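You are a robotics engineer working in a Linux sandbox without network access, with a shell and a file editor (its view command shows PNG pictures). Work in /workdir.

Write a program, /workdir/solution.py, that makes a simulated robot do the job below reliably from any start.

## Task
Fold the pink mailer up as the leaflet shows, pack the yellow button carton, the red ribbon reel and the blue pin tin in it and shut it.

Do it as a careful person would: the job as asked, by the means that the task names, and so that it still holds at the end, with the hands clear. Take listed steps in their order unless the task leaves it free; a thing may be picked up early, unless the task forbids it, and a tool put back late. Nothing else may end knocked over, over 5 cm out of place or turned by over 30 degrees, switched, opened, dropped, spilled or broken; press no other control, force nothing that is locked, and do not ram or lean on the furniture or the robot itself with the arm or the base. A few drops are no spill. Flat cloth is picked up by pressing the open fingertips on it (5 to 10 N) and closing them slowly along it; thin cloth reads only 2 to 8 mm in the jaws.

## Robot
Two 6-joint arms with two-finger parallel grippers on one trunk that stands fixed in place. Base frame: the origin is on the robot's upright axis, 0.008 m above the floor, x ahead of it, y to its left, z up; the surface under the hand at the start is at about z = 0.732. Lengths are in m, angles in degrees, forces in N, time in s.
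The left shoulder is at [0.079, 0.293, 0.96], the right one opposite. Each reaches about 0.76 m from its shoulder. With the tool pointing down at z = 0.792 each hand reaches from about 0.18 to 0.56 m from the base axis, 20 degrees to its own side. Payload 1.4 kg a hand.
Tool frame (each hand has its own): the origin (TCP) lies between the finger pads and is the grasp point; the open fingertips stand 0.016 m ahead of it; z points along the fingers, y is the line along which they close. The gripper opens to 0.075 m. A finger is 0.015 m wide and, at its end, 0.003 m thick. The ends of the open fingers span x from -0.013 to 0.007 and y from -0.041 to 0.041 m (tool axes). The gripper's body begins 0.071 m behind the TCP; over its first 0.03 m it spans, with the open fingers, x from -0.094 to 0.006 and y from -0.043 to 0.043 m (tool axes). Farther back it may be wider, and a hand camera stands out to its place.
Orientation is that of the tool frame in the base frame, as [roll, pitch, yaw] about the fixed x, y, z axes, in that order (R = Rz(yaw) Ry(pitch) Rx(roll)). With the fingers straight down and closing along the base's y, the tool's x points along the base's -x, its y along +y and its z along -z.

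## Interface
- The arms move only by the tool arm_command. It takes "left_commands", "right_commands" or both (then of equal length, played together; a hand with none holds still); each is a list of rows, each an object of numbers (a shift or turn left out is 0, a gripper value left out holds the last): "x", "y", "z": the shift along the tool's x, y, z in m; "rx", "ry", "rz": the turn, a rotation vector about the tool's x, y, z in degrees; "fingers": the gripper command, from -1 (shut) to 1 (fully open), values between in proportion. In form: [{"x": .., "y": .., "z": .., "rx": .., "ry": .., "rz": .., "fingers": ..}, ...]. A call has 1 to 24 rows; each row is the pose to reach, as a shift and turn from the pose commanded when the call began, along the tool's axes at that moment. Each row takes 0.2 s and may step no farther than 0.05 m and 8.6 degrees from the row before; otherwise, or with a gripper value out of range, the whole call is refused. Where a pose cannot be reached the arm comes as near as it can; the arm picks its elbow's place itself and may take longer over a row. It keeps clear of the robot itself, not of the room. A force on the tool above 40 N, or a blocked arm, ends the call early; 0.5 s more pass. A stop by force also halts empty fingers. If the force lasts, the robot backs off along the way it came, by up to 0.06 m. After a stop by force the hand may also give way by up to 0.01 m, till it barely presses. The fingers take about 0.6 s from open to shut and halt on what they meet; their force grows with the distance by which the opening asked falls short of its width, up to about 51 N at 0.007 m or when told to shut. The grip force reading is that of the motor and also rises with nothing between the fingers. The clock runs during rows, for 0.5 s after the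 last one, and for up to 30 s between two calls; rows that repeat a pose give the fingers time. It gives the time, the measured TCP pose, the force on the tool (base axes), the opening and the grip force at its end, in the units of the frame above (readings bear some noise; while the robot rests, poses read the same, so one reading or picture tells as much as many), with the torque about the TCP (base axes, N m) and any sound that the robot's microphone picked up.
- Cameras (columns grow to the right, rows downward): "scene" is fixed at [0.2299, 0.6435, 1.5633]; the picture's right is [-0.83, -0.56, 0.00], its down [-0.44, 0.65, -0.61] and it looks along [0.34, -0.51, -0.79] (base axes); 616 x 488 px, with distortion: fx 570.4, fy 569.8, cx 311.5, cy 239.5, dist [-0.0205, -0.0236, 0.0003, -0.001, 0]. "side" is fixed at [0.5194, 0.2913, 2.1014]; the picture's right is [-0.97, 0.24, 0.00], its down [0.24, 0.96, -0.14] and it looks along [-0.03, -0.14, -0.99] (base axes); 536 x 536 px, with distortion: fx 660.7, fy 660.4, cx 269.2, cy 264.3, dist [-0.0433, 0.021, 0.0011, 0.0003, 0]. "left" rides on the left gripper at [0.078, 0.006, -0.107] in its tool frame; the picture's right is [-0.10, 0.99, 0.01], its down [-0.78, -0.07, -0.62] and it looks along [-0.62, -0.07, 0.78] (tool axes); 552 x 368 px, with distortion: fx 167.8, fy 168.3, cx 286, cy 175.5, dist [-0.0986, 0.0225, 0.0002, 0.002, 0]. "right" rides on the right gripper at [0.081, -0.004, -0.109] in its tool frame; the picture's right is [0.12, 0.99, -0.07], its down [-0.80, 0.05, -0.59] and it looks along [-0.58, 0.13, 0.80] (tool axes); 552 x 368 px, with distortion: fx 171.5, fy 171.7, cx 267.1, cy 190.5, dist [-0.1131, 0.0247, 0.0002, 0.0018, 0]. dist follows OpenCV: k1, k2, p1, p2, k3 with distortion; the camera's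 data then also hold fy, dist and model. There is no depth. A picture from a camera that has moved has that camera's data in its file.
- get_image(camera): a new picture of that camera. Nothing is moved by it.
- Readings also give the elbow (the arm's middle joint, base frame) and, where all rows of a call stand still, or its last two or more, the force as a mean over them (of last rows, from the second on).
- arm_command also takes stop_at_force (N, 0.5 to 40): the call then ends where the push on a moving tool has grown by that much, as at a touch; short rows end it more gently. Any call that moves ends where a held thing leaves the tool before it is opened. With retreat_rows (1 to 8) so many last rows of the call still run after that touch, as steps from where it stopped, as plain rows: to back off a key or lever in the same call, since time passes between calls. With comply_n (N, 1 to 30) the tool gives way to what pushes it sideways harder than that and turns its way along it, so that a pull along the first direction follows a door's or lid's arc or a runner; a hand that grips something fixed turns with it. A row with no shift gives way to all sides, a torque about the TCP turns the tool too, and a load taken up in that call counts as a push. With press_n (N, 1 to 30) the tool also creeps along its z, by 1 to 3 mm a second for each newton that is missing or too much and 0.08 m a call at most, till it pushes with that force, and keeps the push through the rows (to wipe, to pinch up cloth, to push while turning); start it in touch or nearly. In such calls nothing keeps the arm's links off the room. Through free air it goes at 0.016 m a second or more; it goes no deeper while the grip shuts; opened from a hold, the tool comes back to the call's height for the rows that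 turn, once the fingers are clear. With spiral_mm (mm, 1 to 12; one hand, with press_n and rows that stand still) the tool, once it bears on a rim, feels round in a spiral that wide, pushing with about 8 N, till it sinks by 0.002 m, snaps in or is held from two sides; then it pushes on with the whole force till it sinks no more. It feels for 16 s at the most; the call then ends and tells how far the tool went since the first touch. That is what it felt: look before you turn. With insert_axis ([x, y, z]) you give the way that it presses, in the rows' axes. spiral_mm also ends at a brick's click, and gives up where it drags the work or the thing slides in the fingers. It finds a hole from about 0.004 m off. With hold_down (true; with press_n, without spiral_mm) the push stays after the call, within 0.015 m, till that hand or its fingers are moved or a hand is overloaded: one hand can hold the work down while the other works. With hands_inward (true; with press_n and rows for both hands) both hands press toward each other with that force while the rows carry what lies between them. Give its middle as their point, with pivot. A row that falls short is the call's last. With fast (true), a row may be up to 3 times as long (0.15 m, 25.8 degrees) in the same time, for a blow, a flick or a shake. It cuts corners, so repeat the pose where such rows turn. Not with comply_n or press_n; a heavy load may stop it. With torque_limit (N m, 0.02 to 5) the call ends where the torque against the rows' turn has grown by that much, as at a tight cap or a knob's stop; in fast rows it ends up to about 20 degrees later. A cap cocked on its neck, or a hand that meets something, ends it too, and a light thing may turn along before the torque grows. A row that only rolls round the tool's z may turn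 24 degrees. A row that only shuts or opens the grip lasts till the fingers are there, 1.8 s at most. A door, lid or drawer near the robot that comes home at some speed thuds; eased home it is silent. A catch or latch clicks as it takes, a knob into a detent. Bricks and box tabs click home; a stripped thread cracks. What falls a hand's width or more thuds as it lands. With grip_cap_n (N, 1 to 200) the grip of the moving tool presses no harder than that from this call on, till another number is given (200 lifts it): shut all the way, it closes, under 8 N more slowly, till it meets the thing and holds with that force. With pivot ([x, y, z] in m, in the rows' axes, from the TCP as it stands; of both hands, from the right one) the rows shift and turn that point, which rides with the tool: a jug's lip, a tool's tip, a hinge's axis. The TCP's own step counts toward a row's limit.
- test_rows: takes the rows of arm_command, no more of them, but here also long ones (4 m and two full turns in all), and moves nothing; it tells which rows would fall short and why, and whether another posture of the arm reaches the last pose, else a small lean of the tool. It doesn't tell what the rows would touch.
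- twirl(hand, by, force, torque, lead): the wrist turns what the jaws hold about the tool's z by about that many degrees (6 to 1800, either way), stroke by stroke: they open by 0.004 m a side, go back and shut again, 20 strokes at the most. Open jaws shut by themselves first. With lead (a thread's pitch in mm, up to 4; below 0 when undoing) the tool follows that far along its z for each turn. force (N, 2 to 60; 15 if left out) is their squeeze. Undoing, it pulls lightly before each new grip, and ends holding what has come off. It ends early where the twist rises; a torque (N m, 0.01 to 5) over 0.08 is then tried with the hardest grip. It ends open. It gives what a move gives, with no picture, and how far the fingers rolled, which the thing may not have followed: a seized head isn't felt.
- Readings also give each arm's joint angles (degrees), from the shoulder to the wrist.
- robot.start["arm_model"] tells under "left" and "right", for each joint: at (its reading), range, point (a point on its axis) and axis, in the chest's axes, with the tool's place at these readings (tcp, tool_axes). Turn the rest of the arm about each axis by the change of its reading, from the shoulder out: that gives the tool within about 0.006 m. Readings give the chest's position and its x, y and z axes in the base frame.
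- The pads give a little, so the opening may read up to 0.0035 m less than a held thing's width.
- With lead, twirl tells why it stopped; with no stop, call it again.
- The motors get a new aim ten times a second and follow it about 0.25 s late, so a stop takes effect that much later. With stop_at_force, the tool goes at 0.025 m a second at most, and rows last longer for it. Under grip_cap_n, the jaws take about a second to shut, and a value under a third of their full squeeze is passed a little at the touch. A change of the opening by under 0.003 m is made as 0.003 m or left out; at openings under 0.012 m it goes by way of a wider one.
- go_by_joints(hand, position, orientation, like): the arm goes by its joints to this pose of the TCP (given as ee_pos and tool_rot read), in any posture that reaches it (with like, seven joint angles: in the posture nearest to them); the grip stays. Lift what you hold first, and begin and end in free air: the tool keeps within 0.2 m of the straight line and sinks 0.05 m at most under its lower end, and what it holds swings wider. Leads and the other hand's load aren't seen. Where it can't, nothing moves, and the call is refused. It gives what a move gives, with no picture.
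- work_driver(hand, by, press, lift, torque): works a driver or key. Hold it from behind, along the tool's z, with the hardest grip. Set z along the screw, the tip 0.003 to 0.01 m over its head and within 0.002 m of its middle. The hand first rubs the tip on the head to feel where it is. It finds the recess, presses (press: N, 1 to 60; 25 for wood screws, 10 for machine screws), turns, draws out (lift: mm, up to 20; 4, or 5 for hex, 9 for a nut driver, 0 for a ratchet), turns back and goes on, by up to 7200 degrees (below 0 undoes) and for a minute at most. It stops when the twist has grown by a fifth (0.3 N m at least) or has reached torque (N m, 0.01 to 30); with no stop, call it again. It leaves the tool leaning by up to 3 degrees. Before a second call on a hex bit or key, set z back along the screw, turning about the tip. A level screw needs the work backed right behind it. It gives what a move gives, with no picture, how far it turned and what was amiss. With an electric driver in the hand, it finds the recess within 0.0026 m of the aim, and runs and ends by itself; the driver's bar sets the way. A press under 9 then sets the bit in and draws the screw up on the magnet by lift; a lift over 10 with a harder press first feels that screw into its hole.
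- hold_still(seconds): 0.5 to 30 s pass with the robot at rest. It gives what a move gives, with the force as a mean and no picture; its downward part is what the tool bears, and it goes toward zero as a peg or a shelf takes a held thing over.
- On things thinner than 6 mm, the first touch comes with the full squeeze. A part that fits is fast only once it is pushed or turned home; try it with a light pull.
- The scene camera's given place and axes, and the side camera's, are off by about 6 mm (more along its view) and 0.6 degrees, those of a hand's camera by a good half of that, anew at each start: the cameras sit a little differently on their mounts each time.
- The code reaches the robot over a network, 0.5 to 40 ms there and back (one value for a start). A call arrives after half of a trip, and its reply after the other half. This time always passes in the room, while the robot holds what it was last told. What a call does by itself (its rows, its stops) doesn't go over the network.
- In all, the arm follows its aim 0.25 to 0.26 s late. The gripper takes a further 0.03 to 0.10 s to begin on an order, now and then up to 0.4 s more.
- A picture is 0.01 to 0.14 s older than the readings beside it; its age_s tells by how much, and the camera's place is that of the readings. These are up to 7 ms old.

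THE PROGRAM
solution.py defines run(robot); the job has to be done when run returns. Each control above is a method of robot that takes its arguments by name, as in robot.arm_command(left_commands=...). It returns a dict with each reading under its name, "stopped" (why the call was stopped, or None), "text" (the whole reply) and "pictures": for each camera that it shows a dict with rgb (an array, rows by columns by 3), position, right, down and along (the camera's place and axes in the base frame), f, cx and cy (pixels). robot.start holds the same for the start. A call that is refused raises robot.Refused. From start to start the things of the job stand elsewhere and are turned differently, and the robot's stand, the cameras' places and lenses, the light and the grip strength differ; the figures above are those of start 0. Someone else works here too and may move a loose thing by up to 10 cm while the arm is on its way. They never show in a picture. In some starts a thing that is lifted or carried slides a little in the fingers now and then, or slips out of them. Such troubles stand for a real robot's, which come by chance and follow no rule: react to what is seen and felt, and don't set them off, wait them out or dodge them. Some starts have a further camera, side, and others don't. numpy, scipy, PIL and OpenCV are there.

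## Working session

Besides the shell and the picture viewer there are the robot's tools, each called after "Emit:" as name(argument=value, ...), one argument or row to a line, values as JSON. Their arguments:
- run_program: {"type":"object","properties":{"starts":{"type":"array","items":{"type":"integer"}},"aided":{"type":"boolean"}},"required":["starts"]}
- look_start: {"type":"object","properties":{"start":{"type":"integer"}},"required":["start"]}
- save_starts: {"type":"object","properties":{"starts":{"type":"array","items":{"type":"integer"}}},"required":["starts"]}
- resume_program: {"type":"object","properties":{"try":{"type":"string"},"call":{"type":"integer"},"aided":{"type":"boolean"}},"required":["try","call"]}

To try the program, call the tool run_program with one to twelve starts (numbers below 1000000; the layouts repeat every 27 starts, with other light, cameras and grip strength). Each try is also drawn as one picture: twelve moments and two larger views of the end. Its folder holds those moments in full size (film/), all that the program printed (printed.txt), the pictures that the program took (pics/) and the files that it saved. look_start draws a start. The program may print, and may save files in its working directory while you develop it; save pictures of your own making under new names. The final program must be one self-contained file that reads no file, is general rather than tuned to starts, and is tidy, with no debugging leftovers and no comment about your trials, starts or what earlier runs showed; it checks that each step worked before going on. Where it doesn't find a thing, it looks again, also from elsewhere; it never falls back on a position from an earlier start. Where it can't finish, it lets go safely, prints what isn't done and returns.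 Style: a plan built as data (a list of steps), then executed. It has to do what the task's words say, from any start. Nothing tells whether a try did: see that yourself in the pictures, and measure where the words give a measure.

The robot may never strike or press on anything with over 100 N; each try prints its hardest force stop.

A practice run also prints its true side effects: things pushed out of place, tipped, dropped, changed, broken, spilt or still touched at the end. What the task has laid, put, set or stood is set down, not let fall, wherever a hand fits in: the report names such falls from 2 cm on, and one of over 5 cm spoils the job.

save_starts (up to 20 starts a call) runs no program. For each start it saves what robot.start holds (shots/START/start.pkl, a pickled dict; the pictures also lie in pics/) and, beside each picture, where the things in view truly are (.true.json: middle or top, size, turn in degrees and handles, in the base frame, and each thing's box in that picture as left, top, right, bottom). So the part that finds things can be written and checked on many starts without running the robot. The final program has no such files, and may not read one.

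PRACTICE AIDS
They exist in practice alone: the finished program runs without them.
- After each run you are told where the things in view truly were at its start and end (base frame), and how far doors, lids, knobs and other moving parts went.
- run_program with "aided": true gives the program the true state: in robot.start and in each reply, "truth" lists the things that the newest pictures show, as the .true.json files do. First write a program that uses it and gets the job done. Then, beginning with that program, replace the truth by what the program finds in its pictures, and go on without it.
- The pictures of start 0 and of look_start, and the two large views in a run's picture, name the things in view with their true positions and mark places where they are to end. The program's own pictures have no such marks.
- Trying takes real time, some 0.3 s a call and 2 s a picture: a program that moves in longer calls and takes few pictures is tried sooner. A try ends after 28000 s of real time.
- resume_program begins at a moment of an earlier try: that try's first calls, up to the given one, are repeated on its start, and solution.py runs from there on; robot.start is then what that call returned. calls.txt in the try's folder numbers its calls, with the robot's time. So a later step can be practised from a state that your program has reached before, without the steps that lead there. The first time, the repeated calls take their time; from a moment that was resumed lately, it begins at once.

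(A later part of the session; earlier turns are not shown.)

```bash
cd /workdir && cat src/h_walls.py src/z_plan.py src/hooks.py
```

```text
from g_survey import *


# ---------------------------------------------------------------- holding the mailer

ON_BASE = Way((30, 15, 1), leaning(0, 0, 35))
ON_FLAP = Way((0, 128, 1), leaning(0, 10, 38))
LOW_CLAMP = Way((-59, 40, 6), leaning(-90, 0, 28))
HIGH_CLAMP = Way((-59, 35, 24), leaning(-90, 0, 44))


def hold(hand, way):
    """Holds the mailer down with the fingertips, or by its front wall; with None, lets go of it."""
    if hand.holding is way:
        return
    if hand.holding:
        hand.let_go()
        hand.job.look()
    if way in (ON_BASE, ON_FLAP):
        hand.swing(way.back(70))
        hand.job.check()
        hand.go(way.back(15), speed=120)
        hand.press(way, 20)
    elif way:
        around = way.but((-6, 0, 0), gap=50)
        hand.swing(around.back(95))
        hand.job.check()
        hand.go(around, speed=80)
        hand.go(way.but(gap=12), way, grip=25)
        if not 1 < hand.width < 8:
            raise Trouble('the front wall is not between the fingers')
        hand.press(way, 12)
        hand.job.expect({'front': 90})
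    if way:
        hand.holding = way
        hand.job.look()


# ---------------------------------------------------------------- front wall, back wall and ears

SETTING_TIME = 5    # a crease takes its set while it is held overfolded


def lift_front(hand):
    """One finger stands inside the front crease while the other hooks the flat wall's edge up."""
    def at(height, tilt=-4.5, gap=75, push=0, twist=0):
        axes = rot(Y, tilt) @ leaning(-90, 0, 8)
        return one_finger(np.array([-52, 50, height]), axes, gap, -X, -push * Z, twist * Y)

    hand.swing(at(48))
    hand.job.check()
    hand.go(at(22))
    hand.creep(at(1))
    hand.running = 0 * hand.running
    hand.go(*(at(0, push=24 * share, twist=-.45 * share) for share in (.2, .55, 1)), keep=True)
    hand.go(at(0, gap=66, push=24, twist=-.45).but(gap=54), keep=True, grip=15)
    hand.go(*(at(1 + tilt / 25, tilt, 66 - tilt / 15, 24 - tilt / 8, .3).but(gap=54)
              for tilt in (8, 18, 28, 38)), keep=True, speed=200, spin=50)
    if hand.width > 56:
        hand.job.wait(2)
    hand.go(at(2, 22, 62, 10).but(gap=54), at(2, 22, 75, 3), at(25, 22), at(60, 0), speed=60)
    hand.job.expect({'front': 0})
    hand.job.look({'front': range(0, 40, 2)})


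def fold_front(hand):
    """Gets a finger under the front wall's lifted edge and sweeps the wall well past upright."""
    def at(u, w, gap=50, force=0 * Z):
        return one_finger(np.array([u, 25, w]), leaning(-90, 20, 30), gap, X, force)

    def on_wall(radius, angle, inward=0, push=0, deep=0):
        u, _, w = -59 * X + rot(Y, angle) @ (-radius, 0, -1) + deep * np.array([.34, 0, -.94])
        return at(u, w, 40, rot(Y, angle) @ (inward, 0, push))

    hand.swing(at(-130, 50))
    hand.go(at(-130, 20), at(-128, 4))
    hand.follow([on_wall(62, angle, 2, 2.5, 13) for angle in range(22, 71, 12)]
                + [on_wall(48, angle, 0, 4) for angle in range(85, 131, 15)])
    hand.follow([on_wall(48, 142, 0, 5)], within=2.5)
    hand.job.wait(SETTING_TIME)
    hand.go(*(on_wall(48, angle) for angle in (130, 110, 90)), at(-75, 46), at(-80, 90), speed=70)
    hand.park()
    hand.job.expect({'front': 82})
    hand.job.look({'front': range(0, 110, 5)})


def behind_lid(angle, radius, v=58, push=0, above=0):
    """A fingertip behind the back wall or the lid, while these stand at the given angle."""
    place = 59 * X + rot(Y, -angle) @ (radius, v, above + interp(angle, (20, 90), (-25, -3)))
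    return Way(place, leaning(0, interp(angle, (20, 100), (25, 0)), 42), 0, push * rot(Y, -angle) @ Z)


def lift_back(hand):
    """The other hand tips the blank by its front wall, so that a finger gets under the lid."""
    now = hand.job.mailer.folds['back'] + 9
    hand.swing(behind_lid(now, 196, 105, above=60))
    hand.other.go(LOW_CLAMP.turned(-10 * X, 100 * Y), speed=30, spin=10)
    hand.go(behind_lid(now, 196, 105), behind_lid(now, 196), speed=80)
    hand.other.go(LOW_CLAMP, LOW_CLAMP.turned(20 * Y, -59 * X).but(force=-12 * Z, torque=.4 * Y), spin=15, grip=45)
    hand.follow([behind_lid(angle, 206 - angle / 3, push=angle / 30) for angle in range(20, 91, 10) if angle > now],
                within=12)
    hand.job.wait(2)
    hand.go(*(behind_lid(angle, 206 - angle / 3) for angle in (80, 65, 50, 35)), behind_lid(35, 196, 105),
            behind_lid(35, 196, 105, above=70), speed=90)
    hand.other.go(LOW_CLAMP.but(force=-12 * Z), spin=20)
    hand.park()
    hand.job.expect({'back': 38, 'lid': 0})
    hand.job.look({'back': range(0, 60, 2)})


def fold_back(hand):
    """Raises the back wall by the lid, and overfolds it from near its crease."""
    now = hand.job.mailer.folds['back'] - 3
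    hand.swing(behind_lid(now, 196, 105, above=70))
    hand.go(behind_lid(now, 196, 105), behind_lid(now, 196),
            *(behind_lid(angle, 206 - angle / 3, push=1.2) for angle in range(30, 91, 10) if angle > now),
            speed=80)
    hand.go(behind_lid(102, 165, 58, 1.5), behind_lid(115, 120, 58, 2), behind_lid(122, 80, 50, 3), speed=60)
    hand.follow([behind_lid(128, 52, 30, 4), behind_lid(141, 50, 30, 5)], within=2.5)
    hand.job.wait(SETTING_TIME)
    hand.go(behind_lid(128, 55, 30), behind_lid(118, 90, 50), behind_lid(108, 150), behind_lid(95, 175),
            behind_lid(76, 175), behind_lid(70, 190, 190), speed=80)
    hand.park()
    hand.job.expect({'back': 81, 'lid': 0})
    hand.job.look({'back': range(10, 100, 2)})


def fold_ear(hand, wall):
    """Sweeps an ear inward round its upright crease."""
    rear = 1 if wall == 'back' else -1

    def at(angle, push=0):
        swung = rot(Z, rear * angle)
        place = (61 * rear, 90, interp(angle, (0, 90), (14, 18))) + swung @ (3.5 * rear, 42, 0)
        pitch = interp(angle, (0, 70, 150), (-8, 4, 22) if wall == 'back' else (12, 4, -6))
        return Way(place, leaning(interp(angle, (0, 120), (55, 70)), pitch, 30), 0, -push * rear * swung @ X)

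    beside = at(0).but(20 * rear * X)
    hand.swing(Way((0, 175, 60), leaning(55, 10, 30)))
    hand.go(beside.but((-30 * rear, 36, 25)), beside.but((0, 30, 5)), beside, speed=90)
    hand.follow([at(angle, 1.1) for angle in range(0, 101, 20)], limit=9)
    hand.follow([at(angle, 1) for angle in (120, 138, 150)], limit=9, within=3)
    hand.job.wait(SETTING_TIME)
    hand.go(*(at(angle) for angle in (135, 115, 95, 80)), at(80).but((-5, 60, 40)), speed=70)
    hand.park()
    hand.job.expect({f'{hand.side} {wall} ear': 88})
    hand.job.look({wall: range(60, 93, 3)}, {f'{hand.side} {wall} ear': range(0, 111, 6)})


# ---------------------------------------------------------------- the side walls

def straighten_back(hand):
    """The ears have pushed the back wall outward; a push on the lid sets it upright again."""
    now = hand.job.mailer.folds['back'] - 5
    hand.swing(behind_lid(now, 195, 170))
    hand.go(behind_lid(now, 195), behind_lid(85, 195, push=.5), behind_lid(98, 195, push=.5),
            behind_lid(98, 195, push=.5), behind_lid(74, 195), behind_lid(74, 195, 170), speed=90)
    hand.park()
    hand.job.look({'back': range(60, 97, 2)})


def under_flap(outer, bend, push=0):
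    """A finger behind the inner wall, with the outer wall raised and the inner one bent so far."""
    def toward(angle):
        return rot(X, angle) @ Y

    inner = outer + bend
    ridge = (-12, 93.3, 0) + 63.1 * toward(outer) + 6.6 * toward(outer + bend / 2)
    axes = leaning(0, 24, interp(inner, (60, 130, 200, 250), (40, 25, 15, 0)))
    at_edge = ridge + 60 * toward(inner) + 22 * axes[:, 2] * (0, 1, 1) - 9 * toward(140)
    on_face = ridge + 40 * toward(inner) - interp(inner, (150, 220), (4.5, 1.5)) * toward(inner + 90)
    place = np.maximum(at_edge + ramp(inner, 50, 80) * (on_face - at_edge), (-99, 0, 3))
    gap = interp(inner, (110, 170), (0, 72)) if inner < 190 else 95 - place[1] + interp(inner, (190, 230), (14, 0))
    return one_finger(place, axes, gap, Y, push * toward(inner + 90))


def raise_flat_side(hand):
    """The other hand tips the mailer sideways, so that a finger gets under the flap."""
    low = under_flap(10, 8)
    hand.swing(low.but((0, 30, 50)))
    hand.other.go(LOW_CLAMP.turned(-8 * X, 100 * Y), speed=30, spin=10)
    hand.go(low.but((0, 28, 8)), low)
    hand.other.go(LOW_CLAMP, speed=30, spin=10)
    hand.other.press(LOW_CLAMP, 12)
    stages = (16, 16), (24, 24), (35, 30), (50, 34), (65, 36), (80, 40), (90, 48), (90, 65), (90, 80), (90, 95)
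    hand.follow([under_flap(*stage, 1.5) for stage in stages], grip=45)


def raise_curled_side(hand, now):
    """A flap that has been rolled and has sprung back is raised by its outer wall."""
    def at(angle, push=0):
        lean, gap = (interp(angle, (50, 90), span) for span in ((42, 17), (72, 52)))
        place = (-12, 93.3, 0) + rot(X, angle) @ (0, 55, -3)
        return one_finger(place, leaning(0, 24, lean), gap, -Y, push * rot(X, angle) @ Z)

    hand.swing(at(now - 14).but((0, 30, 55)))
    hand.go(at(now - 14).but((0, 20, 5)), at(now - 14))
    hand.follow([at(angle, 2) for angle in np.linspace(now, 90, 5)], grip=45)


def roll_side(hand):
    """Raises a side wall, rolls its inner half over the ears and works the tabs into their slots."""
    job, (outer, top, inner) = hand.job, (f'{hand.side} {part}' for part in ('outer', 'top', 'inner'))

    def pinch(lean=0, twist=0, push=0, gap=0):
        return Way((-9, 89.4 - .27 * lean, 32), leaning(0, 24, lean), gap, -push * Z, twist * X)

    if job.mailer.folds[outer] < 20:
        raise_flat_side(hand)
    else:
        raise_curled_side(hand, job.mailer.folds[outer])
    job.clicks = 0
    hand.follow([under_flap(90, bend, 1.5) for bend in (110, 125, 140, 152)])
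    hand.go(pinch(), pinch(), pinch(), grip=35)
    for rock in 8, 12, 12, 15, 15:
        if hand.width > 11.5:
            hand.go(pinch(rock, -rock / 10), pinch(rock, -rock / 10))
            hand.go(pinch())
        for lean, twist in (0, .6), (-4, 1.2), (-10, 1.5):
            hand.go(pinch(lean, twist, 12), spin=10)
        hand.go(pinch(-5, .7, 8), pinch(0, 0, 4), pinch())
        if job.clicks > 1:
            break
    hand.go(pinch(gap=30), pinch(gap=30).but(60 * Z), speed=80)
    hand.park()
    job.expect({outer: 90, top: 80, inner: 100})
    job.look({outer: (0, 25, 50, 90), top: (0, 50, 80), inner: (0, 55, 100)})


def lock_side(hand):
    """Presses on a side wall's ridge, unless both of its tabs have clicked home."""
    ridge = Way((-12, 87, 67), leaning(0, 22, 0), 3)
    if hand.job.clicks > 1:
        return
    hand.swing(ridge.but(18 * Z))
    hand.creep(ridge)
    for push in (10, 16, 22):
        hand.go(ridge.but(-2 * Z, force=-push * Z), keep=True)
    hand.go(ridge.but(force=-15 * Z), ridge, ridge.but(40 * Z))
    hand.park()
    hand.job.look()
from j_lid import *


# ---------------------------------------------------------------- the plan

@dataclass
class Step:
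    """what: in words. hold: how the other hand holds the mailer. goal: fold -> its least angle."""
    what: str
    action: callable
    side: str = None
    details: tuple = ()
    hold: Way = None
    goal: dict = field(default_factory=dict)
    tries: int = 4


def side_steps(side):
    folded = {f'{side} outer': 80}
    return [Step(f'roll the {side} wall over', roll_side, side, hold=LOW_CLAMP, goal=folded),
            Step(f'lock the {side} wall', lock_side, side, hold=LOW_CLAMP, goal=folded)]


PLAN = [
    Step('find the mailer', calibrate),
    Step('slide the blank within reach', slide_blank, tries=5),
    Step('lift the front wall off the table', lift_front, 'left', goal={'front': 10}, tries=14),
    Step('fold the front wall up', fold_front, 'right', hold=ON_BASE, goal={'front': 70}),
    Step('lift the back wall off the table', lift_back, 'left', hold=LOW_CLAMP, goal={'back': 27}),
    Step('fold the back wall up', fold_back, 'left', hold=ON_FLAP, goal={'back': 70}),
    *(Step(f'fold the {side} {wall} ear in', fold_ear, side, (wall,), ON_FLAP, {f'{side} {wall} ear': 72})
      for side in HANDS for wall in ('back', 'front')),
    Step('set the back wall upright', straighten_back, 'left', hold=LOW_CLAMP, goal={'back': 78}),
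    *side_steps('left'),
    *side_steps('right'),
    Step('move the box between the arms', shift_box, 'right', hold=LOW_CLAMP),
    *(Step(f'pack the {thing.name}', pack, 'right', (thing,), tries=8) for thing in THINGS),
    *(Step(f'fold the {side} lid wing in', fold_wing, side, hold=HIGH_CLAMP, goal={f'{side} wing': 76})
      for side in reversed(HANDS)),
    Step('bend the tuck flap', bend_tuck, 'left', hold=HIGH_CLAMP, goal={'tuck': 45}),
    Step('fold the tuck flap in', fold_tuck, 'right', goal={'tuck': 85}),
    Step('shut the lid', shut_lid, 'right', goal={'lid': 86}),
]


def attempt(job, step):
    if step.side:
        hand = job.hands[step.side]
        hold(hand, None)
        hold(hand.other, step.hold)
        if not step.hold:
            hand.other.park()
    amiss = step.action(hand if step.side else job, *step.details)
    for name, least in step.goal.items():
        if job.mailer.folds[name] < least:
            return f'the {name} crease stands at {job.mailer.folds[name]:.0f} degrees'
    return amiss


def clear_hands(job):
    for hand in sorted(job.hands.values(), key=lambda hand: hand.holding is not None):
        with suppress(Trouble):
            hand.let_go()


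def carry_out(job, step):
    """Tries a step till it is seen to have worked. Gives what was amiss last, or None."""
    for _ in range(step.tries):
        try:
            amiss = attempt(job, step)
        except Trouble as trouble:
            amiss = str(trouble)
            clear_hands(job)
        if not amiss:
            return None
        print(f'{step.what}: {amiss}')
    return amiss


def run(robot):
    job = Job(robot)
    for number, step in enumerate(PLAN):
        if carry_out(job, step):
            clear_hands(job)
            print('Not done:', '; '.join(left.what for left in PLAN[number:]))
            return
    print('The mailer is folded, packed and shut.')
"""development only: logging against the truth, saving, resuming"""
import pickle,glob,time,traceback,sys,copy
import z_plan as Zp
from z_plan import *
import f_job, e_hand
np.set_printoptions(precision=1,suppress=True,linewidth=220)
NAME={'front wall':'front','back wall':'back','tuck flap':'tuck'}
for w in HANDS: NAME.update({f'{w} outer wall':f'{w} outer',f'{w} wall top':f'{w} top',f'{w} inner wall':f'{w} inner',f'{w} lid wing':f'{w} wing'})
def short(k): p=k.split(); return k if len(p)==1 else p[0][0].upper()+(p[1][0]+p[2] if len(p)==3 else p[1])
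f0=lambda v,n=0:','.join(f'{x:.{n}f}' for x in v)
class Spy:
    def __init__(s,robot):
        s.r=robot; s.start=robot.start; s.Refused=getattr(robot,'Refused',KeyError); s.n=s.k=0; s.T={}; s.ang={}; s.told={}; s.off=None; s.note(robot.start)
    def note(s,o):
        if 'clock' in o: s.last=o
        for t in o.get('truth',[]):
            n=t['name'].replace('pink mailer ',''); s.T[n]=t
            if 'now' in t: s.ang[NAME.get(n,n)]=t['now']
    def __getattr__(s,k):
        if k.startswith('__'): raise AttributeError(k)
        def f(**kw):
            o=getattr(s.r,k)(**kw); s.n+=1; s.note(o)
            for p in o.get('pictures',{}).values(): p['n']=s.k; s.k+=1
            extra={k:v for k,v in o.items() if k not in s.start and 'allow a turn' not in k and 'mean force' not in k and k not in('stops so far','truth','taken')}
            if extra: log('EXTRA',extra)
            return o
        return f
SPY=None; JOB=None; OVERRIDE=False; SAVE=True
def log(*a): print(f"#{SPY.n} {SPY.last['clock']:.0f}s",*a,file=open('log.txt','a'))
def true_mailer():
    t=SPY.T['pink mailer']; m=Mailer(np.array(t['centre'])*1000,t['yaw']+90).folded(SPY.ang)
    if SPY.off: m=replace(m,origin=to_own(m.origin),yaw=m.yaw+SPY.off[1].yaw-SPY.off[0].yaw)
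    return m
def to_own(p): a,b=SPY.off; return b.origin+rot(Z,b.yaw-a.yaw)@(p-a.origin)
def changes():
    new={k:v for k,v in SPY.ang.items() if abs(v-SPY.told.get(k,0))>2.5}; SPY.told.update(new); return ' '.join(f'{short(k)}={v:.0f}' for k,v in sorted(new.items()))
_look,_play,_fit,_attempt=Job.look,Job.play,f_job.fit,Zp.attempt
Q=[0]
def fit_(*a): r=_fit(*a); Q[0]=r[1]; return r
f_job.fit=fit_
def slim(v): return dict(picture={k:x for k,x in v.picture.items() if k!='rgb'},pose=v.pose,slack=v.slack,rods=v.rods,cast=v.cast)
def look(job,*scans,**kw):
    before=job.mailer; views=_look(job,*scans,**kw); m=job.mailer; t=None
    if SPY.T:
        if not SPY.off: SPY.off=(true_mailer(),before)
        t=true_mailer(); bad={k:t.folds[k] for k in m.folds if abs(m.folds[k]-t.folds[k])>6}; d=np.r_[(m.origin-t.origin)[:2],m.yaw-t.yaw]
        if bad or abs(d).max()>1.9 or Q[0]<.65: log(f'  look q{Q[0]:.2f}',f0(d,1),*[f'{short(k)} {m.folds[k]:.0f}/{v:.0f}' for k,v in bad.items()])
        if OVERRIDE and bad: job.mailer=job.frame=m.folded(bad)
    if SAVE: pickle.dump(dict(n=SPY.n,views=[slim(v) for v in views],before=before,after=m,true=t,scans=scans,loose=set(job.loose),T=SPY.T,off=SPY.off),open('looks.pkl','ab'))
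    return views
def play(job,tracks,grip=None):
    try: _play(job,tracks,grip)
    finally:
        out=[]
        for h in tracks:
            tip,_,pv,sp=h.true(h.angles); give=np.hstack([cross(sp,tip-pv),50*sp])/1000/STIFFNESS[:,None]; eff=np.linalg.lstsq(give,h.load+h.goal-h.angles,rcond=.02)[0][:3]@h.frame
            out.append(f"{h.side[0]} {f0((tip-job.frame.origin)@h.frame)} e{f0((tip-h.true(h.goal)[0])@h.frame)} f{f0(eff)} g{h.width:.0f}")
        fr=[f for f in traceback.extract_stack() if '/src/' in f.filename and f.filename.split('/')[-1][0] in 'ghij' and 'hooks' not in f.filename]
        c=''
        if SPY.off: t=true_mailer(); c='c'+f0(np.r_[(t.origin-job.frame.origin)@rot(Z,job.frame.yaw),t.yaw-job.frame.yaw])
        print(f"#{SPY.n}",f'{fr[-1].name}:{fr[-1].lineno}' if fr else '-',*out,c,changes(),file=open('moves.txt','a'))
def attempt(job,step):
    a0=dict(SPY.ang); r='?'
    try: r=_attempt(job,step); return r
    except Exception as e: r=repr(e)[:150]+str([f'{f.name}:{f.lineno}' for f in traceback.extract_tb(e.__traceback__) if 'hooks' not in f.filename][1:4]); raise
    finally:
        m=job.mailer
        log(f'[{PLAN.index(step) if step in PLAN else ""}]',step.action.__name__,step.side or '',*[d for d in step.details if isinstance(d,str)],'FAIL '+r if r else 'ok',f0(np.r_[m.origin[:2],m.yaw]) if m else '',*[f'{short(k)}={v:.0f}' for k,v in SPY.ang.items() if abs(v-a0.get(k,0))>2.5])
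Job.look,Job.play,Zp.attempt=look,play,attempt
import g_survey
_gfit,_cal=g_survey.fit,Arm.calibrate
def gfit(*a):
    r=_gfit(*a); v=a[1][-1]; print(f'fit q{r[1]:.2f}',f0(turn(v.axes@v.pose[0].T),1),f0(v.eye-v.pose[1]),file=open('cal.txt','a')); return r
def cal(s,sights): r=_cal(s,sights); print(f'  cal {r:.2f}',file=open('cal.txt','a')); return r
g_survey.fit,Arm.calibrate=gfit,cal
def save(job,i):
    r,job.robot=job.robot,None; pickle.dump(dict(job=job,i=i,clock=SPY.last['clock'],spy={k:getattr(SPY,k) for k in('n','T','ang','told','off')},holding={s:[k for k,v in vars(Zp).items() if v is h.holding][0] if h.holding else None for s,h in job.hands.items()}),open('states.pkl','ab')); job.robot=r
def pickles(f):
    f=open(f,'rb')
    while True:
        try: yield pickle.load(f)
        except EOFError: return
def begin(robot,run=None):
    global SPY,JOB
    SPY=Spy(robot)
    if robot.start['clock']<1: JOB=Job(SPY); return JOB,0
    q=np.array(robot.start['left_joint angles'])[JOINTS]
    d=min((d for f in glob.glob(f'/workdir/runs/{run}*/states.pkl') for d in pickles(f)),key=lambda d:abs(d['clock']-robot.start['clock'])+10*abs(d['job'].hands['left'].readings-q).sum())
    JOB=d['job']; JOB.robot=SPY; SPY.__dict__.update(d['spy']); SPY.note(robot.start); log('resumed',d['i'],d['clock'],f0(JOB.hands['left'].readings-q,1))
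    for s,k in d['holding'].items(): JOB.hands[s].holding=k and vars(Zp)[k]
    return JOB,d['i']
def main(robot,run=None,until=99,override=False,tries=None,plan=None):
    global OVERRIDE; OVERRIDE=override
    job,i=begin(robot,run); t=time.time()
    try:
        for i,step in list(enumerate(PLAN))[i:until] if plan is None else enumerate(plan,i):
            if tries: step.tries=min(step.tries,tries if step.tries<6 else 8)
            if Zp.carry_out(job,step): log('GAVE UP'); break
            save(job,i+1)
    except Exception: log('CRASH',traceback.format_exc()[-700:])
    log('end real %.0f cpu %.0f'%(time.time()-t,time.process_time())); return job
```

```bash
cd /workdir && cat src/d_vision.py src/g_survey.py
```

```text
from c_mailer import *


# ---------------------------------------------------------------- seeing the mailer

def ramp(value, low, high):
    return np.clip((value - low) / (high - low), 0, 1)


def pinkness(colour):
    red, blue = colour[..., 0], colour[..., 1]
    return ramp(red, .07, .15) * ramp(red, .85, .7) * ramp(blue, -.22, -.12)


def greyness(colour):
    return ramp(abs(colour[..., :2]).max(-1), .16, .1)


class View:
    """One picture, with the camera's pose and the rods of the arms that may be in its way.

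    Colours are kept as log red/green, log blue/green and a little of the log brightness.
    slack is how far the pose may be off (degrees, millimetres).
    """

    def __init__(self, picture, pose, slack, rods, cast=0):
        self.picture, self.pose, self.slack, self.rods, self.cast = picture, pose, slack, rods, cast
        self.axes, self.eye = pose
        red, green, blue = cv2.split(np.log(
            cv2.GaussianBlur(np.float32(picture['rgb']), (0, 0), .6) + 8))
        self.colour = np.float32(np.dstack([red - green, blue - green, .35 * red]) - cast)

    def project(self, points):
        lens = self.picture
        k1, k2, p1, p2, k3 = lens.get('dist', [0] * 5)
        x, y, depth = np.moveaxis((points - self.eye) @ self.axes, -1, 0)
        x, y = x / np.maximum(depth, 1), y / np.maximum(depth, 1)
        r = np.minimum(x * x + y * y, 9)
        gain = 1 + r * (k1 + r * (k2 + r * k3))
        column = lens['f'] * (x * gain + 2 * p1 * x * y + p2 * (r + 2 * x * x))
        row = lens.get('fy', lens['f']) * (y * gain + p1 * (r + 2 * y * y) + 2 * p2 * x * y)
        sound = (depth > 10) & (r < 9) & (1 + r * (3 * k1 + 5 * k2 * r) > .2)
        return np.where(sound[..., None], np.stack([column, row], -1) + (lens['cx'], lens['cy']), -999)

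    def shows(self, pixels):
        return ((pixels > 4) & (pixels < np.array(self.colour.shape[1::-1]) - 5)).all(-1)

    def sample(self, pixels):
        if not pixels.size:
            return np.zeros(pixels.shape[:-1] + (3,))
        return cv2.remap(self.colour, np.float32(pixels), None, cv2.INTER_LINEAR,
                         borderMode=cv2.BORDER_REPLICATE)

    def colours(self, points):
        """The colour toward each point, and whether the point is in plain sight."""
        pixels = self.project(points)
        return self.sample(pixels[None])[0], self.shows(pixels) & ~self.hidden(points)

    def hidden(self, points):
        """Which points lie behind an arm, or close beside it."""
        start, end, radius = self.rods[:, :3], self.rods[:, 3:6], self.rods[:, 6] + 6
        rays = (points - self.eye)[:, None]
        along = unit(rays)
        offset, span = start - self.eye, end - start
        flat = span - dot(span, along)[..., None] * along
        nearest = offset + np.clip(-dot(offset, flat) / (dot(flat, flat) + 1e-9), 0, 1)[..., None] * span
        depth = np.clip(dot(nearest, along), 0, norm(rays, axis=-1))
        return (norm(nearest - depth[..., None] * along, axis=-1) < radius).any(1)


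class Edges:
    """The points on the mailer's edges that a view should show."""

    def __init__(self, view, mailer, among=slice(None)):
        panel, flat, cut = BLANK.panel[among], BLANK.point[among], BLANK.cut[among]
        turns, shifts = (part[panel] for part in mailer.frames())
        point, out = dot(turns, flat[:, None]) + shifts, dot(turns, BLANK.normal[among, None])
        face, ray = turns[..., 2], unit(point - view.eye)
        lift = -HALF_CARD * np.sign(dot(face, ray)) * np.where(cut & (dot(out, ray) < 0), .4, 1)
        flat, point = flat + lift[:, None] * Z, point + lift[:, None] * face
        across = unit(cross(ray, cross(face, out)))
        across *= np.sign(dot(across, out))[:, None]
        pixel = view.project(point)
        tangent = view.project(point + cross(face, out)) - pixel
        normal = unit(tangent[:, ::-1] * (1, -1))
        scale = dot(view.project(point + across) - pixel, normal)
        normal, scale = normal * np.sign(scale)[:, None], abs(scale) + 1e-6
        behind = mailer.first_hit(view.eye, point + across * (2 + 3 / scale)[:, None])
        keep = view.shows(pixel) & (mailer.first_hit(view.eye, point - 2 * out) == panel)
        crease = abs(dot(mailer.frames()[0][behind, :, 2], face)) < .85
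        keep &= (abs(dot(face, ray)) > .12) & (cut | crease | (behind < 0))
        keep[keep] = ~view.hidden(point[keep])
        self.view, self.panel, self.flat, self.pixel = view, panel[keep], flat[keep], pixel[keep]
        self.normal, self.scale, self.outline = normal[keep], scale[keep], behind[keep] < 0
        self.weight = np.minimum(norm(tangent[keep], axis=1), 1)

    def search(self, reach):
        """Where the picture has each edge, within so many pixels, and how clearly (0 to 1)."""
        steps = np.arange(-2 * reach - 6, 2 * reach + 7) / 2
        colour = self.view.sample(self.pixel[:, None] + steps[:, None] * self.normal[:, None])
        pink, steps = pinkness(colour), steps[5:-5]
        change = norm(colour[:, 6:-4] - colour[:, 4:-6], axis=-1)
        score = change * pink[:, 1:-9] * (1 - self.outline[:, None] * pink[:, 10:])
        best = 1 + (score * (1 - .5 * (steps / (reach + 1)) ** 2))[:, 1:-1].argmax(1)
        rows = np.arange(len(best))
        before, at, after = (change[rows, best + k] for k in (-1, 0, 1))
        fine = np.clip((after - before) / np.maximum(2 * at - before - after, 1e-6), -2, 2) / 4
        return steps[best] + fine, ramp(score[rows, best], .015, .06)


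def fit(mailer, views, slack, reaches):
    """Lays the model's edges on those in the views, and moves the cameras within their slack.

    slack: how far x, y, yaw and each fold may be off. Gives the mailer, the share of its outline
    that is borne out, and how firmly the pictures fix the last camera's pose.
    """
    slack = np.r_[slack, np.repeat([view.slack for view in views], 3)]
    moved = np.zeros(len(slack))
    for view in views:
        view.axes, view.eye = view.pose
    for reach in reaches:
        found = []
        for view in views:
            edges = Edges(view, mailer)
            pixels = int(np.ceil(max(2, reach * np.median(np.r_[edges.scale, .5]))))
            offset, clear = edges.search(pixels)
            weight = clear * edges.weight * np.where(edges.outline, 1, .4 * (reach <= 4))
            found.append((edges, edges.pixel + offset[:, None] * edges.normal, clear, weight, pixels))
        for _ in range(2):
            firm, pull, borne, whole = np.zeros((len(slack),) * 2), np.zeros(len(slack)), 0, 20
            for i, (edges, seen, clear, weight, pixels) in enumerate(found):
                miss, slope = edge_slopes(mailer, edges, seen)
                rows = np.zeros((len(miss), len(slack)))
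                own = slope.shape[1] - 6
                rows[:, np.r_[:own, own + 6 * i:own + 6 * i + 6]] = slope
                weight = .5 * weight / (1 + (miss / (.4 + pixels / 5)) ** 2)
                firm, pull = firm + rows.T * weight @ rows, pull + rows.T @ (weight * miss)
                borne += (edges.weight * edges.outline) @ ((abs(miss) < 2) & (clear > .3))
                whole += edges.weight @ edges.outline
            step = np.linalg.solve(firm * np.outer(slack, slack) + np.eye(len(slack)), pull * slack - moved)
            moved, step = moved + step, step * slack
            folds = {name: angle + more for (name, angle), more in zip(mailer.folds.items(), step[3:])}
            mailer = Mailer(mailer.origin + (*step[:2], 0), mailer.yaw + step[2], folds)
            for view, change in zip(views, step[own:].reshape(-1, 6)):
                view.axes, view.eye = rotation(change[:3]) @ view.axes, view.eye + change[3:]
    return mailer, borne / whole, firm[-6:, -6:]


def edge_slopes(mailer, edges, seen):
    """How far each edge is from where it is seen, and how it moves with the mailer and the camera."""
    view, (turns, shifts) = edges.view, mailer.frames()
    point = mailer.place(edges.panel, edges.flat)
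    pixel = view.project(point)
    slope = np.stack([dot(view.project(point + .1 * e) - pixel, edges.normal) * 10 for e in (X, Y, Z)], 1)
    slope *= view.shows(pixel)[:, None]

    def about(pivot):
        return np.radians(cross(point - pivot, slope))

    folds = [about(turns[i] @ pivot + shifts[i]) @ turns[i] @ axis * BLANK.carries[i, edges.panel]
             for i, (_, pivot, axis) in enumerate(BLANK.creases, 1)]
    return dot(seen - pixel, edges.normal), np.column_stack(
        [slope[:, :2], about(mailer.origin)[:, 2], *folds, -about(view.eye), -slope])


def scan_folds(mailer, views, angles):
    """The mailer with the named folds at whichever of their angles the views bear out best."""
    trials = [mailer.folded(dict(zip(angles, trial))) for trial in product(*angles.values())]
    moving = BLANK.carries[[BLANK.names.index(name) for name in angles]].any(0)[BLANK.panel]
    swept = np.vstack([trial.place(BLANK.panel[moving][::4], BLANK.point[moving][::4]) for trial in trials])
    return trials[np.argmax(sum(support(view, trials, swept) for view in views))]


def support(view, trials, swept):
    """How well each trial's pink area and inner edges agree with the view, around some points."""
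    rays = swept - view.eye
    ahead = unit(rays.mean(0))
    plane = np.linalg.svd(ahead[None])[2][1:]
    flat = rays @ plane.T / np.maximum(rays @ ahead, 30)[:, None]
    cell = max(1.2 / view.picture['f'], np.sqrt(np.ptp(flat, axis=0).prod() / 5000))
    grid = np.stack(np.meshgrid(*(np.arange(c.min(), c.max() + 3 * cell, cell) - cell for c in flat.T)), -1)
    points = (view.eye + norm(rays.mean(0)) * (ahead + grid @ plane)).reshape(-1, 3)
    colour, plain = (part.reshape(grid.shape[:2] + part.shape[1:]) for part in view.colours(points))
    pink, square = pinkness(colour), np.ones((3, 3))
    step = norm(cv2.morphologyEx(colour, cv2.MORPH_GRADIENT, square), axis=-1)
    other = (1 - pink) * (1 - greyness(colour))
    area = plain * (pink - other - .2 * (1 - pink))
    edge = plain * cv2.erode(1 - other, square) * EDGE * (ramp(step, E0, E1) - E2)
    drawn = np.float32([trial.first_hit(view.eye, points).reshape(pink.shape) for trial in trials])
    area *= cv2.dilate(drawn.min(0), square, iterations=2) < 0
    return np.array([area[panels >= 0].sum() + edge[cv2.morphologyEx(panels, cv2.MORPH_GRADIENT, square) > 0].sum()
                     for panels in drawn])


EDGE, E0, E1, E2 = 2, .02, .07, .4


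def scan_place(mailer, views, reach, swing):
    """The mailer shifted and turned to where it covers the most pink."""
    panel = BLANK.panel[::7]
    shape = replace(mailer, origin=0 * Z, yaw=0).place(panel, (BLANK.point - 5 * BLANK.normal)[::7])
    steps = np.arange(-reach, reach + 1, 12)
    origins = mailer.origin + np.array(list(product(steps, steps, [0])))
    best = []
    for yaw in mailer.yaw + np.arange(-swing, swing + 1, 6):
        points = origins[:, None] + shape @ rot(Z, yaw).T
        score = 0
        for view in views:
            pixels = view.project(points)
            colour = view.sample(pixels)
            cover = np.maximum(pinkness(colour), .6 * greyness(colour))
            score = score + np.where(view.shows(pixels), cover, .6).sum(1)
        best.append((score.max(), yaw, origins[score.argmax()]))
    _, yaw, origin = max(best, key=lambda trial: trial[0])
    return replace(mailer, origin=origin, yaw=yaw)
from f_job import *


# ---------------------------------------------------------------- getting to know the place

FIRST_GUESS = Mailer(np.array([400., 130., 740.]), 0)

# Poses like those of the work, from which a hand's camera sights the blank: u, v, w, yaw, pitch, lean.
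SIGHTS = [(0, 130, 190, 0, 0, 0), (-10, 90, 110, 0, 25, 0), (0, 140, 95, 0, 20, 38),
          (-50, 120, 100, 55, 10, 30), (60, 110, 100, 60, -5, 30), (20, 80, 130, 70, 25, 50),
          (90, 40, 150, 0, 25, 40), (30, 20, 100, 0, 0, 35), (-30, 20, 130, -90, -15, 25),
          (-50, 40, 100, -90, 0, 8), (60, 90, 100, -90, 5, 0), (50, 100, 110, -70, 45, 0),
          (40, 60, 170, -90, 50, 50), (0, 0, 120, -90, 10, 55), (-60, 30, 95, -90, 20, 35),
          (-20, 150, 130, -45, 10, 10)]
FAR_SIGHTS = {'left': [],
              'right': [(150, 260, 120, -30, 35, 0), (60, 330, 100, 50, 20, 0), (0, 300, 130, 0, 10, 0)]}


def find_blank(job):
    """Finds the flat blank. From here on it is the measure of the room, and of the colours."""
    views = [job.view(name, (4, 10) if name in HANDS else (.6, 8)) for name in job.poses]
    guess = scan_place(FIRST_GUESS, views, 180, 66)
    mailer, quality, _ = fit(guess, views, np.r_[30, 30, 10, np.zeros(16)], (40, 30, 20, 12, 8, 4, 2))
    if quality < .5:
        job.frame = FIRST_GUESS
        raise Trouble('the blank is not in sight')
    job.mailer = job.frame = mailer
    points = mailer.place(BLANK.panel_at(BLANK.inside), BLANK.inside)
    for name, view in zip(job.poses, views):
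        colour, plain = view.colours(points)
        if plain.sum() > 15:
            job.casts[name] = .7 * (np.median(colour[plain], axis=0) - (.25, .08, 0)) * (1, 1, 0)


def sight(job, name, slack):
    """A view with its camera's pose taken from the blank, and how firm that is; None if in doubt."""
    view = job.view(name, slack)
    _, quality, firm = fit(job.mailer, [view], np.zeros(19), (40, 28, 18, 10, 6, 4, 2, 2))
    return view, firm if quality > .6 else None


def calibrate(job):
    """Learns where the hands and all cameras truly are, and where the table is free."""
    find_blank(job)
    blank, views = job.mailer, []
    job.frame = Mailer(np.clip(blank.origin, (370, 60, 0), (410, 120, np.inf)), 0)
    for hand in reversed(job.hands.values()):
        hand.swing(PARK.but((0, 50, 60)))
    for side, hand in job.hands.items():
        sights, poses = [], SIGHTS + FAR_SIGHTS[side]
        for pose in poses:
            hand.swing(Way(pose[:3], leaning(*pose[3:]), 75))
            view, firm = sight(job, side, (4, 20))
            if firm is not None:
                doubt = np.linalg.inv(firm + .01 * np.eye(6)) + np.diag(np.repeat([.18, .7], 3) ** 2)
                weights = np.linalg.cholesky(np.linalg.inv(doubt)).T
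                sights.append((hand.readings, hand.running, view.axes, view.eye, weights))
                views.append(view)
                hand.calibrate(sights)
        if len(sights) < .7 * len(poses) or hand.calibrate(sights) > 2:
            raise Trouble(f'what the {side} camera saw does not agree')
        hand.swing(PARK.but((0, 50, 60)))
    for name in job.poses.keys() - HANDS:
        view, firm = sight(job, name, (.8, 12))
        job.poses[name] = view.axes, view.eye
        if firm is None:
            del job.poses[name]
    job.table, job.frame = Table(blank, views), blank
    job.check(4)


class Table:
    """A map of the table: where it is free, and where things stand on it."""
    CELL, CORNER, SIZE = 6, np.array([100, -450]), (130, 190)

    def __init__(self, blank, views):
        cells = np.indices(self.SIZE).reshape(2, -1).T * self.CELL + self.CORNER
        points = np.c_[cells, np.full(len(cells), blank.origin[2])]
        under = BLANK.panel_at((points - blank.origin) @ rot(Z, blank.yaw)) < 255
        free = 0
        for view in views:
            colour, plain = view.colours(points)
            beside = plain & self.grown(under, 4).ravel() & ~under
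            if beside.any():
                bare = norm((colour - np.median(colour[beside], axis=0))[:, :2], axis=1) < .15
                free = free + plain * (bare - .3)
        free = self.grown(under, 1) | (free.reshape(self.SIZE) > .5)
        _, parts = cv2.connectedComponents(np.uint8(~self.grown(~free, 1)))
        self.free = self.grown(parts == self.at(parts, blank.origin), 1)
        hull = cv2.convexHull(cv2.findNonZero(np.uint8(self.free)))
        self.top = cv2.fillConvexPoly(np.zeros(self.SIZE, np.uint8), hull, 1) > 0
        self.taken = ~self.free & (np.cumsum(self.top, axis=0) > 2)

    def grown(self, cells, count):
        return cv2.dilate(np.uint8(cells).reshape(self.SIZE), np.ones((3, 3)), iterations=count) > 0

    def at(self, cells, points):
        index = np.clip((points[..., :2] - self.CORNER) / self.CELL + .5, 0, np.subtract(self.SIZE, 1))
        return cells[tuple(np.moveaxis(index.astype(int), -1, 0))]

    def best_spot(self, mailer, wish, margin):
        """Where the mailer can go, on the table and clear of all else, nearest to a wished x, y, yaw."""
        shape = replace(mailer, origin=0 * Z, yaw=0).balls()[:, :3]
        base, near = shape[(abs(shape) < (125, 95, 3)).all(1)], self.grown(self.taken, margin // self.CELL)

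        def cost(spot):
            x, y, yaw = spot
            origin = np.array([x, y, mailer.origin[2]])
            halfway = shape @ rot(Z, (yaw + mailer.yaw) / 2).T + (origin + mailer.origin) / 2
            return (norm(np.subtract(spot, wish) / (12, 25, 3)) ** 2
                    + 3 * self.at(near, shape @ rot(Z, yaw).T + origin).sum()
                    + 2 * self.at(self.taken, halfway).sum()
                    + (~self.at(self.top, base @ rot(Z, yaw).T + origin + 10 * X)).sum())

        x, y, yaw = min(product(range(370, 471, 10), range(0, 271, 10), range(-20, 31, 5)), key=cost)
        return replace(mailer, origin=np.array([x, y, mailer.origin[2]]), yaw=yaw)


def reaching(hand, place):
    """Shut fingertips at a place in the mailer's frame, leaning as that distance asks."""
    tip = hand.job.frame.origin + hand.frame @ place
    x, y, _ = tip - hand.pivots[0]
    pitch = interp(np.hypot(x, y), (180, 380, 670), (-18, 10, 44))
    return hand.from_room(tip, rot(Z, np.degrees(np.arctan2(y, x))) @ leaning(0, pitch, 0))


def slide_blank(job):
    """Slides the blank to the best spot with a fingertip on each side flap."""
    blank, spot, hands = job.mailer, job.table.best_spot(job.mailer, (382, 100, 5), 12), job.hands.values()

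    def apart(a, b):
        return norm(a.origin - b.origin) + 2.4 * abs(a.yaw - b.yaw)

    def both(height, push=0):
        job.play({hand: hand.track([reaching(hand, (0, 135, height)).but(force=-push * Z)]) for hand in hands})

    if apart(blank, spot) < 25:
        return
    for hand in hands:
        hand.swing(reaching(hand, (0, 135, 35)))
    job.check()
    both(0)
    both(0, 7)
    ways = {hand: [] for hand in hands}
    for share in np.linspace(0, 1, int(apart(blank, spot) / 20) + 2):
        job.frame = Mailer(blank.origin + share * (spot.origin - blank.origin),
                           blank.yaw + share * (spot.yaw - blank.yaw))
        for hand in hands:
            ways[hand].append(hand.in_room(reaching(hand, (0, 135, 0))))
    for hand in hands:
        path = [hand.from_room(*pose) for pose in ways[hand]]
        ways[hand] = [b.but(force=2.8 * unit(b.place - a.place) - 7 * Z) for a, b in zip(path, path[1:])]
    job.play({hand: hand.track(ways[hand], speed=35) for hand in hands})
    both(0)
    both(40)
    job.mailer = spot
    job.look()
    if apart(job.mailer, spot) > 25:
        return 'the blank did not slide all the way'
```

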